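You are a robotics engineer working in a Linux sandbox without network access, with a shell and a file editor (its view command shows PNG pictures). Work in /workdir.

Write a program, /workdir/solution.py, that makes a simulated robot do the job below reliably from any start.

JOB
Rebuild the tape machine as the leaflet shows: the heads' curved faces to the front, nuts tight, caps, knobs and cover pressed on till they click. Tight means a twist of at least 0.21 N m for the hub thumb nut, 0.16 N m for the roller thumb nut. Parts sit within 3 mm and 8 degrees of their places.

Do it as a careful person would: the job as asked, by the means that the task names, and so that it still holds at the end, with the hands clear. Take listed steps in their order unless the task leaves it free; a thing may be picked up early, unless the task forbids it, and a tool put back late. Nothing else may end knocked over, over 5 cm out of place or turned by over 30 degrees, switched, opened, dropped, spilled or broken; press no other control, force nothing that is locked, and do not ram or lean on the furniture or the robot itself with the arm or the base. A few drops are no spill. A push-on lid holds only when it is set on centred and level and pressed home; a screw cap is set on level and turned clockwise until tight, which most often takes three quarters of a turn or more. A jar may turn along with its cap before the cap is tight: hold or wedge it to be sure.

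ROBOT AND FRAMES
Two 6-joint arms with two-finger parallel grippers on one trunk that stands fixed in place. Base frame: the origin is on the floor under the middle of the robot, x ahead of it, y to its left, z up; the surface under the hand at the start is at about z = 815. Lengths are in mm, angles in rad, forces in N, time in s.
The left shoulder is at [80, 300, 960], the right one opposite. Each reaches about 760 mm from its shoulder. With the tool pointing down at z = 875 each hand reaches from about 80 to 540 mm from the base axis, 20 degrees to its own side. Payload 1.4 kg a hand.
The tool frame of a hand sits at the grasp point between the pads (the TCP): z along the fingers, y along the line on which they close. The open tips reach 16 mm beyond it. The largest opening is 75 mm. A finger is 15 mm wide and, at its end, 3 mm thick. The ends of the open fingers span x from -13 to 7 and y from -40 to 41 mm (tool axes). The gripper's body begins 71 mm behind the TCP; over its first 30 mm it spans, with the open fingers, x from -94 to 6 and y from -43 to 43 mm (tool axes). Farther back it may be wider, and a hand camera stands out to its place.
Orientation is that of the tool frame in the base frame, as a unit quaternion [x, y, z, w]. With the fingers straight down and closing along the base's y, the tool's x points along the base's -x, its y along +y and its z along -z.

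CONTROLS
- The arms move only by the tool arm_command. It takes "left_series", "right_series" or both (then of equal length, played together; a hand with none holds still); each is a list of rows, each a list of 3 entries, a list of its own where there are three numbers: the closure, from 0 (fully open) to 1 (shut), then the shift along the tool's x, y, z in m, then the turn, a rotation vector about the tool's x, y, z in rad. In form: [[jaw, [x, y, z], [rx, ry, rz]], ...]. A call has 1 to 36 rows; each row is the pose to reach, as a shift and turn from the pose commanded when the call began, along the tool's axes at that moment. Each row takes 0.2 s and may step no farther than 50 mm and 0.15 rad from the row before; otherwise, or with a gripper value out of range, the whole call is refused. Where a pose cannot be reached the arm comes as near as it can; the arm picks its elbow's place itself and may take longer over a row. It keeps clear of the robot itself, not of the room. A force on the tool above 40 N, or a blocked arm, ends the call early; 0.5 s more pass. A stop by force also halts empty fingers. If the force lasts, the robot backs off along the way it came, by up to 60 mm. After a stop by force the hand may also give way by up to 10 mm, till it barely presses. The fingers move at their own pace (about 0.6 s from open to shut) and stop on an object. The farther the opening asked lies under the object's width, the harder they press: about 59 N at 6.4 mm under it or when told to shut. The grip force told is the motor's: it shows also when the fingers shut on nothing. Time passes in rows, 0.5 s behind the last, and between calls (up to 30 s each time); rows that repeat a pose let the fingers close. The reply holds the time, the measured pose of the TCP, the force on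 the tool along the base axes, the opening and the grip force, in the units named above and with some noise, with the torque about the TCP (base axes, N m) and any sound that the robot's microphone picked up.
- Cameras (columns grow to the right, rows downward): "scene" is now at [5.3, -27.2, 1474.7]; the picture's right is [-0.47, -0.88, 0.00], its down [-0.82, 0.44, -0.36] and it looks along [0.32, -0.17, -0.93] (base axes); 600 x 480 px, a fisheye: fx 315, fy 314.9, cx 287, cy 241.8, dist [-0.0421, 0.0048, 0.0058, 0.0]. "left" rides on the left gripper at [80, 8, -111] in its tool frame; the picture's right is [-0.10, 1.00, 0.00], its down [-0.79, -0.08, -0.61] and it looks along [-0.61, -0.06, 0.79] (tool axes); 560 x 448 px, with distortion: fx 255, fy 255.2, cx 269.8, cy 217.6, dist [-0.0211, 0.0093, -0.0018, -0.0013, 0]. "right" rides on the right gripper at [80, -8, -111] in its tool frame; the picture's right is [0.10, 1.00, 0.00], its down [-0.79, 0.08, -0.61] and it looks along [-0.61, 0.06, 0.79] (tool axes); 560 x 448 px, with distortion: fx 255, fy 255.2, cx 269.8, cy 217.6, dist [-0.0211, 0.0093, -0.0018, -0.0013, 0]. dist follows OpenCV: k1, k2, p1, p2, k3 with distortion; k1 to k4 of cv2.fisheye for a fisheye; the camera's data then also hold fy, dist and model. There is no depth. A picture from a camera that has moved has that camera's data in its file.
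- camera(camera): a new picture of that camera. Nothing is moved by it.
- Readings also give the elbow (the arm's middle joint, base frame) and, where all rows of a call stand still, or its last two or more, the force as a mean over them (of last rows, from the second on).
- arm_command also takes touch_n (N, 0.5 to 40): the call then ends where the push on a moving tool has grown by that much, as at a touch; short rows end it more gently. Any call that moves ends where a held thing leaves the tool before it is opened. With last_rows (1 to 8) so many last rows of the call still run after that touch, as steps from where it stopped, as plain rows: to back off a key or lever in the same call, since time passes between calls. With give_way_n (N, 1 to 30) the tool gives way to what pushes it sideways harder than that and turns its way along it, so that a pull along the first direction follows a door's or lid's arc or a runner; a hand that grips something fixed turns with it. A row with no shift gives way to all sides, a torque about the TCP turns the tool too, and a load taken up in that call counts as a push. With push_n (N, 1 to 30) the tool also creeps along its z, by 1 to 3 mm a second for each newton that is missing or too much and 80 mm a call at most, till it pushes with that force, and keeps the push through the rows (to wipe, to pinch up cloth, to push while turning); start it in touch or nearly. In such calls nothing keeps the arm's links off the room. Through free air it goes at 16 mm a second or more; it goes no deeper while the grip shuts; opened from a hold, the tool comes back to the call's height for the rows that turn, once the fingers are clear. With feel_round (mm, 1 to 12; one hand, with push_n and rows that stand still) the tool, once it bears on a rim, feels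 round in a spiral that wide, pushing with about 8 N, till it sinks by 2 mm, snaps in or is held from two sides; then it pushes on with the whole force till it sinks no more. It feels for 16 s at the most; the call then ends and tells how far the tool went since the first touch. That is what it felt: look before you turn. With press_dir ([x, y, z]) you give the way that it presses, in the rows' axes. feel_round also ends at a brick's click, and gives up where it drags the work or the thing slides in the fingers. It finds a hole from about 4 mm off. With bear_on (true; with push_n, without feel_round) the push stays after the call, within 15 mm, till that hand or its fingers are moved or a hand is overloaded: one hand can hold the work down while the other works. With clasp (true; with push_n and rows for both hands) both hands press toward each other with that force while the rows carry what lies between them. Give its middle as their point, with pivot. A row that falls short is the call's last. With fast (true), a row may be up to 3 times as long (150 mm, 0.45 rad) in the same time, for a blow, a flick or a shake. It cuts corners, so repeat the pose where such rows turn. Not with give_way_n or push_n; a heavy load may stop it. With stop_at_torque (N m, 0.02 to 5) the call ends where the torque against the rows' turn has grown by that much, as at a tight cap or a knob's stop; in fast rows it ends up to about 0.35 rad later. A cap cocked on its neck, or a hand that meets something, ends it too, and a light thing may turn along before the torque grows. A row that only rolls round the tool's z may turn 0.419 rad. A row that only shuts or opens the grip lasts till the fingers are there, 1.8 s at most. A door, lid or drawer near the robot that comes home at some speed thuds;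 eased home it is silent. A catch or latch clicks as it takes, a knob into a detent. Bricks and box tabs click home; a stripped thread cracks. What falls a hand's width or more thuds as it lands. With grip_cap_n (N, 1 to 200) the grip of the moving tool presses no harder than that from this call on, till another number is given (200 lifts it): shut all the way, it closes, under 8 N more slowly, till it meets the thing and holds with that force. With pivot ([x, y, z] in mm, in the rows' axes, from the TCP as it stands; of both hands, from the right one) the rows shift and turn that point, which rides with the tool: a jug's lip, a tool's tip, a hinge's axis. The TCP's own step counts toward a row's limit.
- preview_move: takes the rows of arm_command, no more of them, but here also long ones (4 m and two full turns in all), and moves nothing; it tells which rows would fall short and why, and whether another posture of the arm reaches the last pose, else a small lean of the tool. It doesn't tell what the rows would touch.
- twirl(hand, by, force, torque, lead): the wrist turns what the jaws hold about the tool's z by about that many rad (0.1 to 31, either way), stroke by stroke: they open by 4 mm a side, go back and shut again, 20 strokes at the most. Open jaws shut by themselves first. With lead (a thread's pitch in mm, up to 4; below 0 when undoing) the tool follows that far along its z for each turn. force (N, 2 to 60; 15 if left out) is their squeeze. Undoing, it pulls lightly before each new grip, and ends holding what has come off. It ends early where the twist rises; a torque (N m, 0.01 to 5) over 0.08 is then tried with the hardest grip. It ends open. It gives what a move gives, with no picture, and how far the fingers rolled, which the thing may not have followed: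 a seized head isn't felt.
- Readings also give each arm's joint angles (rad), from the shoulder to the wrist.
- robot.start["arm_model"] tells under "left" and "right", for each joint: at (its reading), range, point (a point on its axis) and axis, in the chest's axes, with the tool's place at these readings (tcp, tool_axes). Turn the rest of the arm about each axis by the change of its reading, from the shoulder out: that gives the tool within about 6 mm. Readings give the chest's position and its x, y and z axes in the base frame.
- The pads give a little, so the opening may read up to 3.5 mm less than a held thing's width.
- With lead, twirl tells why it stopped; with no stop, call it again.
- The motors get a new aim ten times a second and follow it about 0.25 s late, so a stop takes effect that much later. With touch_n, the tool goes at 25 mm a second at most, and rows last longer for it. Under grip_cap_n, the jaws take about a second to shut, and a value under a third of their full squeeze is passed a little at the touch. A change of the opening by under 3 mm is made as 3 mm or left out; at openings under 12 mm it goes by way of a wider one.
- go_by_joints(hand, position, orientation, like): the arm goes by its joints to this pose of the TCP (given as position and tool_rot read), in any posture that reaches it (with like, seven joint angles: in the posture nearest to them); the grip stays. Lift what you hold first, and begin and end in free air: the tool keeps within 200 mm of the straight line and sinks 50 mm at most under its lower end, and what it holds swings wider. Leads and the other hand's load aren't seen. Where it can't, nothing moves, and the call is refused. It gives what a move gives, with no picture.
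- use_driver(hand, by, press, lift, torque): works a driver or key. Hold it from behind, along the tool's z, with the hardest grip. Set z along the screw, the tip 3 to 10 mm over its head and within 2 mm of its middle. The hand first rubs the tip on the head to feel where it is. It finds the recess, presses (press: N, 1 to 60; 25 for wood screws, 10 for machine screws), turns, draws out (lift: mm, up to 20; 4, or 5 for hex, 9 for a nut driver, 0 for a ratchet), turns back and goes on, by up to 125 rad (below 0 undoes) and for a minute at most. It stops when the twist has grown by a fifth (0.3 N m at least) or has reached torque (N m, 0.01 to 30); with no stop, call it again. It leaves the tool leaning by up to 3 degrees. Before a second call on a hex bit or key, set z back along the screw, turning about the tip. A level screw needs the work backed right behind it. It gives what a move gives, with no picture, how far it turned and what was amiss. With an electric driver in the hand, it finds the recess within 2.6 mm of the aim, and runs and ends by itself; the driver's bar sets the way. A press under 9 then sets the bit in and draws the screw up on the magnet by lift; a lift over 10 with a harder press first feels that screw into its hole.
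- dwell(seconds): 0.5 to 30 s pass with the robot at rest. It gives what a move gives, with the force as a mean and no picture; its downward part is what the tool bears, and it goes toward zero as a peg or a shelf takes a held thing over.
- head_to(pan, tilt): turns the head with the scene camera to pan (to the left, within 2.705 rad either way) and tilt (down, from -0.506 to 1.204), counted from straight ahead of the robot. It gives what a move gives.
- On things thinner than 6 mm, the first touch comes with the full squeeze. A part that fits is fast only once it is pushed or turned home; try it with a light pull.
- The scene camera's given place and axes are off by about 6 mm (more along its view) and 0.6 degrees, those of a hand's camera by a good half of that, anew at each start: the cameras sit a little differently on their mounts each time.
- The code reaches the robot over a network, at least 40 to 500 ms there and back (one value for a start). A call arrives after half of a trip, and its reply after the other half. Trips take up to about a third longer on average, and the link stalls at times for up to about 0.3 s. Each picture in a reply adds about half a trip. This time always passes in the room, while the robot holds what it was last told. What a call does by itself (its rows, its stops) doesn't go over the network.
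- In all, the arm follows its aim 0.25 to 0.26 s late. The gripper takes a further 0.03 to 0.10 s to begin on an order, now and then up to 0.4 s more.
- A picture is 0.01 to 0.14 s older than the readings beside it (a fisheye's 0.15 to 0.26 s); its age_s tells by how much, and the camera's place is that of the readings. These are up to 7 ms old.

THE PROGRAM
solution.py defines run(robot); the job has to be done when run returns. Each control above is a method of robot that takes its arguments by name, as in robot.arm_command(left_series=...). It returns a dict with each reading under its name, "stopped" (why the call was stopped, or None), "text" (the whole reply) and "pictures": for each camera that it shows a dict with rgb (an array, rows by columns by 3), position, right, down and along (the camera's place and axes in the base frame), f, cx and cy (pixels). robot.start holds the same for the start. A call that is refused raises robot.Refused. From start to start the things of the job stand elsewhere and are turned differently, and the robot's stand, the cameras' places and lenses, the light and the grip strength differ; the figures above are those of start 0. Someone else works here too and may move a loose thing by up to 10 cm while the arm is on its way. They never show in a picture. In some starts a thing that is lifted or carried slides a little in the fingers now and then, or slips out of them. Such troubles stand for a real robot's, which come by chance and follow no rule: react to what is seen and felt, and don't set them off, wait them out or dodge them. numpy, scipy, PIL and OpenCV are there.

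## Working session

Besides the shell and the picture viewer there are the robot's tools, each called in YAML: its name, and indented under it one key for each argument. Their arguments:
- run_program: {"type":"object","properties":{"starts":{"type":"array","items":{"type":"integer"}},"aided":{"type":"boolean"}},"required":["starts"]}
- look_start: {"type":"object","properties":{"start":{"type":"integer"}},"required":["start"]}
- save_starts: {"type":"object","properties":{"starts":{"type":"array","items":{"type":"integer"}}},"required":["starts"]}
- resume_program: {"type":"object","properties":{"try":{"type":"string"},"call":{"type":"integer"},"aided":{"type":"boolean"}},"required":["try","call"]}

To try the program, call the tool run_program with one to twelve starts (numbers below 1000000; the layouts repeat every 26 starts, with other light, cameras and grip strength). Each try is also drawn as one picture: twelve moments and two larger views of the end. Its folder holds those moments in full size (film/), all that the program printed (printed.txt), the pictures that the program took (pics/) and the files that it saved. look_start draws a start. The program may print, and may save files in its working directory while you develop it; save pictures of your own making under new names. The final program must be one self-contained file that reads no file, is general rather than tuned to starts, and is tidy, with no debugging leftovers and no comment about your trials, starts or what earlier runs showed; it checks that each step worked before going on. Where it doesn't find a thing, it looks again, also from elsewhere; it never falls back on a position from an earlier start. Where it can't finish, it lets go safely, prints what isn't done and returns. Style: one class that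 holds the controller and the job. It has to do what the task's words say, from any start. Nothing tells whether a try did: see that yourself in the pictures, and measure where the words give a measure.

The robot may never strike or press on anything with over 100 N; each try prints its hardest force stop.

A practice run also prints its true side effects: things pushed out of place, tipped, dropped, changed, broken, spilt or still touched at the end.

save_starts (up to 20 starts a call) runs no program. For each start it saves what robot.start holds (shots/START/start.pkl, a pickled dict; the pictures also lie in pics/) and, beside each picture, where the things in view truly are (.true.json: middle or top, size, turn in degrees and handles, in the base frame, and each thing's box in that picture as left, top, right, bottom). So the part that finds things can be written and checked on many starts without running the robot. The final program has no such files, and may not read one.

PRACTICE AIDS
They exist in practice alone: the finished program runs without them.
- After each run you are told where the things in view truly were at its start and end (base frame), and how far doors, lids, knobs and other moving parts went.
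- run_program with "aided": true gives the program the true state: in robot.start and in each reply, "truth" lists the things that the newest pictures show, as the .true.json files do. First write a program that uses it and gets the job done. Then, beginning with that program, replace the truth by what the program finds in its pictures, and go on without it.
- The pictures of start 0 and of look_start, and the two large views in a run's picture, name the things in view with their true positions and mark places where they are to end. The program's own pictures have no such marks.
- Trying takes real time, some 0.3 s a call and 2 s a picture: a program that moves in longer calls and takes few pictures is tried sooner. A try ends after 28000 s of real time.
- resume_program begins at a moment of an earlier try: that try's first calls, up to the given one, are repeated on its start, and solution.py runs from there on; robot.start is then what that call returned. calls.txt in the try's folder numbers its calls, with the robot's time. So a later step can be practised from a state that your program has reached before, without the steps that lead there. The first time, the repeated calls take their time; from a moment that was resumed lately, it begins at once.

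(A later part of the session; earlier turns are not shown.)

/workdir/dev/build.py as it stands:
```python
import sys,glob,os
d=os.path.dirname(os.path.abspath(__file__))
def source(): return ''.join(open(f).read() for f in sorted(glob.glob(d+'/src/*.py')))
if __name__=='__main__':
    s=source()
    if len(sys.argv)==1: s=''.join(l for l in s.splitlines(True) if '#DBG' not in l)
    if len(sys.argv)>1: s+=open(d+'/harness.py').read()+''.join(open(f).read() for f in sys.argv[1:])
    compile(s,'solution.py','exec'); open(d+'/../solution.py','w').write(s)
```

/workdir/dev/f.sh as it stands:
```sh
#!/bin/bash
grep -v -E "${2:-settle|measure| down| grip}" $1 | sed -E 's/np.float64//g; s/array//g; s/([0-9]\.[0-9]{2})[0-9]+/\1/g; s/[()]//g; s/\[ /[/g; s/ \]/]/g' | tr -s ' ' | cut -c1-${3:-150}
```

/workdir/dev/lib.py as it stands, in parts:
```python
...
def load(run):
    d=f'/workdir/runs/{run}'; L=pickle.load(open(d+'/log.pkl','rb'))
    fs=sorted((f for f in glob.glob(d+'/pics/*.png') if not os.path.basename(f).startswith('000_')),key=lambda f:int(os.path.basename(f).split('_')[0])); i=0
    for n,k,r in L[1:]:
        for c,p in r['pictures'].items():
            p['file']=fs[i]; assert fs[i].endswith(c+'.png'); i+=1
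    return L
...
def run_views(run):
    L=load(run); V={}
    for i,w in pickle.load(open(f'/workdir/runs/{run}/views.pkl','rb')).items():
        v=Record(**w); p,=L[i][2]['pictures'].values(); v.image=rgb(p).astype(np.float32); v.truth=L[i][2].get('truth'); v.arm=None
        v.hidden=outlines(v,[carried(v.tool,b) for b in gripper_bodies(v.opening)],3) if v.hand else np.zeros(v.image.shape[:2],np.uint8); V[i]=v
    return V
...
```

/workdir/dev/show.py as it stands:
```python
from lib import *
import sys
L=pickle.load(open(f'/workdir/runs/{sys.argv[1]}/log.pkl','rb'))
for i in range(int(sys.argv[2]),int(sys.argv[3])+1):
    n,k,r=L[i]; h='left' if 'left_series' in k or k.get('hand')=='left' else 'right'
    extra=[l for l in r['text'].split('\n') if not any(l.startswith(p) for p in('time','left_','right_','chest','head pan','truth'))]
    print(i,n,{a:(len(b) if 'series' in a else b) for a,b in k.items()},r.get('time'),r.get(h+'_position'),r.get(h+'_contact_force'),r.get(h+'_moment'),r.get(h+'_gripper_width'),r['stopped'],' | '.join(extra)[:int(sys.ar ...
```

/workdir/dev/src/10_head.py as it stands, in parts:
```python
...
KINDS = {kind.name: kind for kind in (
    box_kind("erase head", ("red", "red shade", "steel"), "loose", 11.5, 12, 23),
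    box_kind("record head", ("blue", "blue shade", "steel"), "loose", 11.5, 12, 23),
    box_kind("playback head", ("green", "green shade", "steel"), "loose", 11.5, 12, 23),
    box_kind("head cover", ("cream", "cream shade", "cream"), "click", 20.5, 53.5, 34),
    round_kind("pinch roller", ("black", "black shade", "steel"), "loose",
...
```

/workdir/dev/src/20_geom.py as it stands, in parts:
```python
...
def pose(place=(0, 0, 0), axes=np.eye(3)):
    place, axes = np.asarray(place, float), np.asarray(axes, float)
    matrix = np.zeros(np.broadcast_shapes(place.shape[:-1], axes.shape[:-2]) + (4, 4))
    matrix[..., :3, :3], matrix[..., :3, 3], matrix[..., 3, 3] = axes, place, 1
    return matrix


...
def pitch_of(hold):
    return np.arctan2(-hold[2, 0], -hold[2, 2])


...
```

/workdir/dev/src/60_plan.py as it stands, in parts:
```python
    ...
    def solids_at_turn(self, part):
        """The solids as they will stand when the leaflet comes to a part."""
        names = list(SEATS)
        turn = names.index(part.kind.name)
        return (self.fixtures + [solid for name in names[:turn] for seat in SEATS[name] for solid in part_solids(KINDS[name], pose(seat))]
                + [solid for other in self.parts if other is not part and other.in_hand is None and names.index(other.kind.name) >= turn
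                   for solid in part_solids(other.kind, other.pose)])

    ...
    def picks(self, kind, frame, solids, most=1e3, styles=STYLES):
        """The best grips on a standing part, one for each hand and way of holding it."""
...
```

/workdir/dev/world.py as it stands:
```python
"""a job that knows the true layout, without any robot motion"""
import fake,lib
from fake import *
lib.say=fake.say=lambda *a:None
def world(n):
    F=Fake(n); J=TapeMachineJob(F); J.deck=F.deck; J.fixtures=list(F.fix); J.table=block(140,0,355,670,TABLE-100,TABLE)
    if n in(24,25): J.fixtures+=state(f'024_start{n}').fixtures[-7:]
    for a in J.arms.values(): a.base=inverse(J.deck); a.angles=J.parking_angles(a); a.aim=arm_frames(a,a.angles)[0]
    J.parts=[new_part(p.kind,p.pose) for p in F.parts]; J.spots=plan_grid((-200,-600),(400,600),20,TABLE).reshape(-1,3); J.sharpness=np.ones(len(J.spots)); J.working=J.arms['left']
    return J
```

```bash
cd /workdir/dev; ./f.sh ../runs/026_start25/out.txt XXX 200 | sed -n 4,14p; python3 show.py 026_start25 33 41 | cut -c1-200;  python3 show.py 026_start9 48 53 | cut -c1-200; python3 show.py 026_start1 0 100 | grep -i "force\|stop" | cut -c1-260; ./f.sh ../runs/026_start1/out.txt XXX 200 | sed -n 3,24p
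```

```text
== aside head cover 65.0 28 [-137. -333.] 'right', 2.5, 6.0, [ 0., -130., 0.]
 measure 29 False [7.3 5.2 7.6] [-4. -0.1 1.4 -0. 0.] 93 100
 settle [5.48 -2.3 -4.63]
 settle [1.72 0.65 1.42]
 measure 32 False [8.4 6.2 6.9] [-0.3 0.1 -0.1 0. -0.] 94 100
 down [-1.45 -1.84 -0.6]
 grip 41.8 43.0 [0.28 0.47 0.17]
 TROUBLE 110.7 stopped in row 9 right hand: the held thing left the tool; the commanded pose is now the measured one
== push capstan sleeve 129.7 40 [-182. 143.] 'left', -1.45, False, [0.13, 0.99], 135.0, 35, 7.0, [0.26, 0.31, 0.91]
== rake left 129.7 40 [-231. 46. -75.] inf
== aside head cover 129.7 40 [-231. 46.] None
33 arm_command {'right_series': 5} 107.7 [235.8, -198.6, 770.1] [0.5, 1.2, 0.2] [-0.01, 0.03, -0.02] 41.8 None right joints allow a turn about the tool's z of: [2.967, -0.698]
34 arm_command {'right_series': 15} 110.7 [304.3, -137.0, 915.8] [-0.2, 0.2, 0.1] [0.0, -0.01, 0.03] 0.0 stopped in row 9 (right hand): the held thing left the tool; the commanded pose is now the meas
35 arm_command {'left_series': 1} 111.5 [91.2, 548.0, 992.9] [0.4, 0.2, 0.6] [-0.02, 0.01, 0.01] 75.1 None left joints allow a turn about the tool's z of: [2.094, -2.094]
36 arm_command {'right_series': 1} 112.3 [304.2, -137.0, 915.8] [0.5, -0.2, -0.4] [0.01, 0.01, 0.04] 0.0 None right joints allow a turn about the tool's z of: [2.793, -1.396]
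37 arm_command {'right_series': 21} 127.2 [90.6, -548.5, 995.6] [0.7, -4.5, 2.1] [0.02, 0.0, 0.05] 0.0 None right joints allow a turn about the tool's z of: [2.094, -2.094]
38 arm_command {'left_series': 9} 129.7 [232.8, 309.7, 888.3] [0.1, -0.4, 1.9] [-0.05, 0.03, 0.02] 75.1 None left joints allow a turn about the tool's z of: [3.84, -0.349]
39 camera {'camera': 'left'} None None None None None None taken
40 arm_command {'left_series': 1} 157.5 [232.1, 309.5, 887.8] [-0.3, -0.1, 0.3] [-0.07, 0.0, 0.01] 75.1 None left joints allow a turn about the tool's z of: [3.84, -0.349]
41 arm_command {'right_series': 1} 158.3 [90.2, -548.0, 995.3] [0.9, -0.9, 0.3] [-0.02, -0.01, 0.0] 0.0 None right joints allow a turn about the tool's z of: [2.094, -2.094]
48 arm_command {'right_series': 13} 167.7 [664.8, -13.2, 870.1] [-8.8, -4.5, -0.8] [0.03, -0.04, -0.03] 40.3 None right joints allow a turn about the tool's z of: [1.92, -2.094]
49 arm_command {'right_series': 6} 169.8 [668.8, -11.0, 850.4] [-0.8, -1.8, 3.0] [-0.02, 0.1, 0.07] 40.3 None right joints allow a turn about the tool's z of: [1.92, -2.094]
50 arm_command {'right_series': 20} 174.7 [709.7, -71.9, 904.5] [7.5, 2.3, 0.0] [-0.03, 0.1, -0.04] 40.3 None right joints allow a turn about the tool's z of: [0.349, -0.524]
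51 camera {'camera': 'right'} None None None None None None taken
52 arm_command {'left_series': 1} 177.4 [90.3, 548.1, 994.5] [0.5, 0.3, 0.4] [0.01, -0.02, -0.01] 75.0 None left joints allow a turn about the tool's z of: [2.094, -2.094]
53 arm_command {'right_series': 1} 178.4 [709.7, -71.9, 904.1] [3.4, 1.0, -0.3] [-0.04, 0.03, -0.06] 40.3 None right joints allow a turn about the tool's z of: [0.349, -0.524]
56 arm_command {'right_series': 2} 194.1 [654.6, -180.6, 786.9] [0.4, 0.3, -0.2] [0.02, -0.06, -0.01] 49.2 stopped in row 1 (right hand): the force on the tool passed its limit at 40 N (the readings are from after the stop); the commanded pose is now the measu
57 arm_command {'left_series': 1} 195.2 [89.9, 546.9, 993.8] [-0.1, 0.1, -0.3] [-0.02, 0.02, 0.0] 75.0 None left joints allow a turn about the tool's z of: [2.094, -2.094] | stops so far: 1, the hardest at 40 N
58 arm_command {'right_series': 1} 196.7 [647.1, -182.4, 779.6] [-32.1, -6.4, -1.0] [-0.04, -0.04, 0.0] 0.0 None right joints allow a turn about the tool's z of: [1.92, -2.094] | stops so far: 1, the hardest at 40 N
59 arm_command {'right_series': 18} 206.0 [344.4, -582.5, 816.0] [1.4, -2.1, 2.2] [0.06, 0.03, 0.02] 55.4 None right joints allow a turn about the tool's z of: [1.571, -2.443] | stops so far: 1, the hardest at 40 N
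60 arm_command {'right_series': 3} 207.5 [331.4, -568.2, 799.1] [1.3, -1.1, 0.2] [-0.03, 0.0, 0.0] 55.4 None right joints allow a turn about the tool's z of: [1.571, -2.443] | stops so far: 1, the hardest at 40 N
62 arm_command {'right_series': 14} 213.3 [340.1, -585.0, 802.7] [-2.2, 2.7, -0.4] [0.01, -0.01, -0.01] 55.4 None right joints allow a turn about the tool's z of: [1.571, -2.443] | stops so far: 1, the hardest at 40 N
63 arm_command {'right_series': 5} 215.3 [342.2, -587.4, 777.6] [-0.1, 0.9, 1.0] [0.02, 0.04, 0.02] 55.4 None right joints allow a turn about the tool's z of: [1.571, -2.443] | stops so far: 1, the hardest at 40 N
65 arm_command {'right_series': 5} 218.7 [340.1, -584.1, 771.2] [1.2, 0.1, 0.6] [0.03, 0.07, 0.01] 40.2 None right joints allow a turn about the tool's z of: [1.571, -2.443] | stops so far: 1, the hardest at 40 N
66 arm_command {'right_series': 17} 223.0 [400.1, -687.7, 783.3] [-2.0, 3.4, -0.2] [0.04, 0.01, 0.0] 40.2 None right joints allow a turn about the tool's z of: [0.175, -0.873] | stops so far: 1, the hardest at 40 N
68 arm_command {'right_series': 5} 225.7 [405.6, -695.1, 775.5] [1.5, -3.6, 2.3] [-0.03, 0.14, -0.04] 40.2 None right joints allow a turn about the tool's z of: [0.175, -0.873] | stops so far: 1, the hardest at 40 N
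69 arm_command {'right_series': 10} 228.8 [398.1, -686.7, 799.8] [-4.7, 6.1, 0.2] [-0.02, -0.02, -0.02] 49.2 None right joints allow a turn about the tool's z of: [0.175, -0.698] | stops so far: 1, the hardest at 40 N
70 arm_command {'right_series': 9} 235.4 [360.4, -704.4, 805.2] [0.7, -5.0, -0.6] [0.03, 0.05, 0.04] 55.2 None right joints allow a turn about the tool's z of: [0.524, -1.047] | stops so far: 1, the hardest at 40 N
72 arm_command {'right_series': 5} 239.8 [362.4, -705.4, 774.8] [1.0, -3.4, 1.1] [0.04, 0.13, 0.03] 55.2 None right joints allow a turn about the tool's z of: [0.524, -3.491] | stops so far: 1, the hardest at 40 N
74 arm_command {'right_series': 5} 242.6 [359.5, -703.7, 772.3] [1.0, -2.0, 2.2] [-0.06, 0.05, -0.03] 40.4 None right joints allow a turn about the tool's z of: [0.524, -3.491] | stops so far: 1, the hardest at 40 N
75 arm_command {'right_series': 32} 251.5 [564.8, -414.5, 1002.7] [6.3, -3.7, 2.7] [-0.02, 0.07, -0.03] 40.4 None right joints allow a turn about the tool's z of: [2.618, -1.396] | stops so far: 1, the hardest at 40 N
76 arm_command {'right_series': 14} 255.2 [629.4, -241.6, 878.5] [1.6, 0.1, 1.4] [0.01, 0.07, 0.0] 40.4 None right joints allow a turn about the tool's z of: [0.873, -0.349] | stops so far: 1, the hardest at 40 N
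78 arm_command {'right_series': 13} 260.2 [632.2, -242.3, 874.1] [1.4, 0.0, -0.8] [-0.01, -0.03, 0.03] 40.4 None right joints allow a turn about the tool's z of: [0.698, -0.349] | stops so far: 1, the hardest at 40 N
79 arm_command {'right_series': 5} 262.1 [634.1, -241.8, 852.3] [-4.2, 0.9, -0.1] [0.04, 0.07, 0.03] 40.4 None right joints allow a turn about the tool's z of: [0.873, -0.349] | stops so far: 1, the hardest at 40 N
80 arm_command {'right_series': 3} 263.6 [633.2, -242.7, 848.0] [2.8, -1.0, -0.2] [0.03, 0.03, 0.02] 40.4 None right joints allow a turn about the tool's z of: [0.873, -0.349] | stops so far: 1, the hardest at 40 N
81 arm_command {'right_series': 6} 265.8 [634.1, -209.9, 846.8] [12.4, -1.1, -1.0] [0.02, 0.03, 0.04] 40.4 None right joints allow a turn about the tool's z of: [1.222, -0.349] | stops so far: 1, the hardest at 40 N
82 arm_command {'right_series': 6} 267.9 [632.6, -170.6, 850.6] [0.1, -0.1, 0.5] [-0.09, 0.03, -0.02] 40.4 None right joints allow a turn about the tool's z of: [1.396, -0.524] | stops so far: 1, the hardest at 40 N
83 arm_command {'right_series': 6} 270.0 [632.4, -133.0, 849.1] [9.8, 0.0, -1.2] [0.05, 0.04, 0.06] 40.4 None right joints allow a turn about the tool's z of: [3.491, -0.698] | stops so far: 1, the hardest at 40 N
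84 arm_command {'right_series': 6} 272.2 [632.9, -98.3, 855.6] [-4.9, -1.1, -0.1] [-0.03, -0.01, 0.0] 40.4 None right joints allow a turn about the tool's z of: [3.316, -0.698] | stops so far: 1, the hardest at 40 N
85 arm_command {'right_series': 17} 276.6 [671.5, 37.0, 934.0] [-5.3, -3.5, -1.5] [0.03, -0.01, 0.02] 40.4 None right joints allow a turn about the tool's z of: [0.349, -0.175] | stops so far: 1, the hardest at 40 N
87 arm_command {'right_series': 30} 288.6 [343.6, -625.0, 890.3] [7.2, -7.6, 2.4] [0.02, 0.13, -0.02] 40.4 None right joints allow a turn about the tool's z of: [2.618, -1.571] | stops so far: 1, the hardest at 40 N
89 arm_command {'left_series': 1} 292.3 [89.9, 546.9, 993.8] [0.0, -0.7, 1.0] [0.03, 0.0, 0.04] 75.0 None left joints allow a turn about the tool's z of: [2.094, -2.094] | stops so far: 1, the hardest at 40 N
90 arm_command {'right_series': 1} 293.4 [343.6, -624.5, 889.0] [1.1, -1.2, 0.5] [-0.03, 0.03, -0.02] 40.4 None right joints allow a turn about the tool's z of: [2.618, -1.571] | stops so far: 1, the hardest at 40 N
91 arm_command {'right_series': 20} 300.9 [464.6, -609.2, 783.8] [-0.5, 0.8, 1.0] [-0.02, 0.06, 0.04] 40.2 None right joints allow a turn about the tool's z of: [0.175, -4.014] | stops so far: 1, the hardest at 40 N
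93 arm_command {'right_series': 5} 303.6 [474.9, -611.6, 778.7] [-0.9, 1.5, 2.5] [0.05, -0.07, 0.02] 40.2 None right joints allow a turn about the tool's z of: [0.175, -4.014] | stops so far: 1, the hardest at 40 N
94 arm_command {'right_series': 10} 306.5 [467.5, -602.9, 804.0] [1.0, -1.4, -1.2] [0.05, -0.06, 0.01] 49.2 None right joints allow a turn about the tool's z of: [0.175, -4.014] | stops so far: 1, the hardest at 40 N
95 arm_command {'right_series': 13} 310.0 [87.8, -544.9, 991.5] [0.3, -1.0, 2.0] [0.02, -0.02, -0.02] 49.2 None right joints allow a turn about the tool's z of: [2.094, -2.094] | stops so far: 1, the hardest at 40 N
96 head_to {'pan': -0.5533923773331306, 'tilt': 1.0} 311.6 [87.7, -544.7, 991.6] [0.5, -0.2, 0.5] [0.02, -0.03, 0.06] 49.2 None stops so far: 1, the hardest at 40 N
97 dwell {'seconds': 0.5} 313.0 [87.7, -544.7, 991.6] [-0.5, -2.1, 0.2] [0.01, 0.03, 0.01] 49.2 None stops so far: 1, the hardest at 40 N
 search ['reel table'] 1 1598
== aside hub thumb nut 117.3 34 [140. -208.] 'right', 8.4, 9.1, [-120., 320., -75.]
 measure 35 True [0.3 0.2 0.4] [1.5 1.2 -0.1 0. -0.] 67 72
 measure 37 True [0.1 0.1 0.1] [0. 0. 0. 0. 0.] 0 0
 settle [3.99 2.26 -4.08]
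 settle [-1.86 -0.61 -3.32]
 settle [-0.04 -0.44 -0.97]
 measure 41 True [0.5 0.3 0.2] [0. 0. 0. 0. 0.] 0 0
 down [-1.92 -0.33 -3.74]
 grip 30.6 32.8 [-0.08 -0.7 1.88]
 held 44 False [0.5 -0.4 -0.] [0.1 -0. 0. -0.2] 69 69 
== aside reel table 159.5 47 [177. 91.] 'right', 13.5, 15.3, [-60., -380., -75.]
 measure 48 True [0.2 0.2 0.4] [2.2 -0.4 -0.1 -0. -0.] 132 150
 measure 50 True [0.1 0.1 0.1] [0. 0. 0. 0. 0.] 0 0
 settle [ 0.77 1.42 -10.79]
 settle [2.46 0.94 4.33]
 settle [2.2 0.04 4.81]
 settle [0.38 -0.79 -1.56]
 measure 55 False [1.5 1.9 1.7] [0. 0. 0. 0. 0.] 0 0
 down [-0.59 -0.06 -0.34]
 TROUBLE 194.1 stopped in row 1 right hand: the force on the tool passed its limit at 40 N the readings are from after the stop; the commanded pose is now the measured one
== push reel table 196.7 59 [178. 91.] 'right', -0.62, False, [0., 1.], 135, 52, 6.1, [-0.35, 0.11, 0.93]Traceback (most recent call last):
  File "/workdir/dev/show.py", line 5, in <module>
    n,k,r=L[i]; h='left' if 'left_series' in k or k.get('hand')=='left' else 'right'
          ~^^^
IndexError: list index out of range
```

```bash
cd /workdir/dev; cat > t73.py <<'E'
from world import *
import sys,time
for n in range(26):
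    J=world(n); out=[]
    for p in J.parts:
        P=J.picks(p.kind,p.pose,J.solids_at_turn(p),20)
        if not P: out.append(f'{p.kind.name}{p.pose[:2,3].round().astype(int)} NONE'); continue
        k=P[0]
        if k.cost>6:
            lean=np.arcsin(abs(k.hold[2,1])); out.append(f'{p.kind.name}{p.pose[:2,3].round().astype(int)} {k.arm.hand[0]} {k.cost:.1f} s{k.shift} l{lean:.1f} p{pitch_of(k.hold):.1f} o{k.opening-k.width:.0f} z{k.hold[2,3]:.0f}')
    print(n,'; '.join(out),flush=True)
E
OMP_NUM_THREADS=1 python3 t73.py; ls ../runs/026_start25/ ../runs/026_start25/film | head -30
```

```text
0 
1 reel table[179  89] NONE; hub adaptor[180 -45] r 11.2 s-0.5 l0.0 p0.5 o14 z38; hub thumb nut[ 141 -212] NONE
2 capstan sleeve[-156  139] NONE
3 
4 
5 guide roller[139   3] l 12.8 s1 l0.3 p0.2 o14 z25
6 record head[-153  170] NONE
7 
8 
9 reel table[166 -46] NONE; guide roller[148  30] NONE
10 guide roller[-145  -14] NONE
11 reel table[184  57] l 13.4 s-1 l0.0 p0.4 o14 z26; pinch roller[174 -59] r 12.6 s-0.5 l0.2 p0.4 o14 z28
12 
13 pinch roller[-143  -75] r 6.8 s0.5 l0.0 p0.0 o14 z18
14 reel table[ 175 -184] r 10.5 s1 l0.1 p0.6 o7 z22
15 reel table[172  88] l 7.9 s0 l0.0 p0.4 o14 z26
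16 
17 reel table[181 130] NONE
18 
Still running in the background as job /tmp/bash_jobs.1000/c2a70cec16e9 (pid 3873).
```

```bash
cd /workdir/dev; sleep 120; cat /tmp/bash_jobs.1000/c2a70cec16e9/stdout | tail -22; cat > t74.py <<'E'
from lib import *
import sys
L=load(sys.argv[1]); seen={}
for i,(n,k,r) in enumerate(L):
    for t in r.get('truth') or []:
        if t['name'] in KINDS and t.get('tilt',0)>5 and r['pictures']: print(i,t['name'],np.round(t['centre']),t['yaw'],t['tilt'])
E
OMP_NUM_THREADS=1 python3 t74.py 026_start25 | tail -8
```

```text
1 reel table[179  89] NONE; hub adaptor[180 -45] r 11.2 s-0.5 l0.0 p0.5 o14 z38; hub thumb nut[ 141 -212] NONE
2 capstan sleeve[-156  139] NONE
3 
4 
5 guide roller[139   3] l 12.8 s1 l0.3 p0.2 o14 z25
6 record head[-153  170] NONE
7 
8 
9 reel table[166 -46] NONE; guide roller[148  30] NONE
10 guide roller[-145  -14] NONE
11 reel table[184  57] l 13.4 s-1 l0.0 p0.4 o14 z26; pinch roller[174 -59] r 12.6 s-0.5 l0.2 p0.4 o14 z28
12 
13 pinch roller[-143  -75] r 6.8 s0.5 l0.0 p0.0 o14 z18
14 reel table[ 175 -184] r 10.5 s1 l0.1 p0.6 o7 z22
15 reel table[172  88] l 7.9 s0 l0.0 p0.4 o14 z26
16 
17 reel table[181 130] NONE
18 
19 reel table[ 180 -155] NONE; reel table[173 158] l 15.7 s-1 l0.0 p0.4 o14 z26; pinch roller[152  61] l 12.0 s1 l0.0 p0.4 o14 z32
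20 
21 capstan sleeve[-131   30] l 12.3 s1 l0.0 p-0.1 o14 z22; hub thumb nut[175 166] r 11.9 s-0.5 l0.1 p0.4 o14 z25
22 
```

```bash
cd /workdir/dev; ls ../runs/026_start25/ ; ls ../runs/026_start25/film | tail -3; OMP_NUM_THREADS=1 python3 - <<'E'
from lib import *
V=run_views('026_start25'); print([(i,v.hand) for i,v in V.items()][10:])
for i,v in V.items():
    for t in v.truth or []:
        if t['name']=='head cover': print(i,np.round(t['centre']),t['yaw'],t.get('tilt'),t['size'])
E
```

```text
calls.txt
film
film.png
log.pkl
out.txt
pics
printed.txt
solution.py
state_ready.pkl
views.pkl
09_327s.png
10_421s.png
11_441s.png
[(29, 'right'), (32, 'right'), (39, 'left'), (44, 'left'), (46, 'left'), (66, 'right'), (69, 'left'), (71, 'left'), (73, 'left'), (75, 'left'), (81, None)]
16 [ 237. -211.  757.] -111.0 0 [107.0, 41.0, 34.0]
18 [ 237. -211.  757.] -111.0 0 [107.0, 41.0, 34.0]
44 [ 252. -209.  757.] -106.0 0 [107.0, 41.0, 34.0]
46 [ 252. -209.  757.] -106.0 0 [107.0, 41.0, 34.0]
66 [ 252. -209.  757.] -106.0 0 [107.0, 41.0, 34.0]
69 [ 252. -209.  757.] -106.0 0 [107.0, 41.0, 34.0]
71 [ 252. -209.  757.] -106.0 0 [107.0, 41.0, 34.0]
81 [ 252. -209.  757.] -106.0 0 [107.0, 41.0, 34.0]
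```

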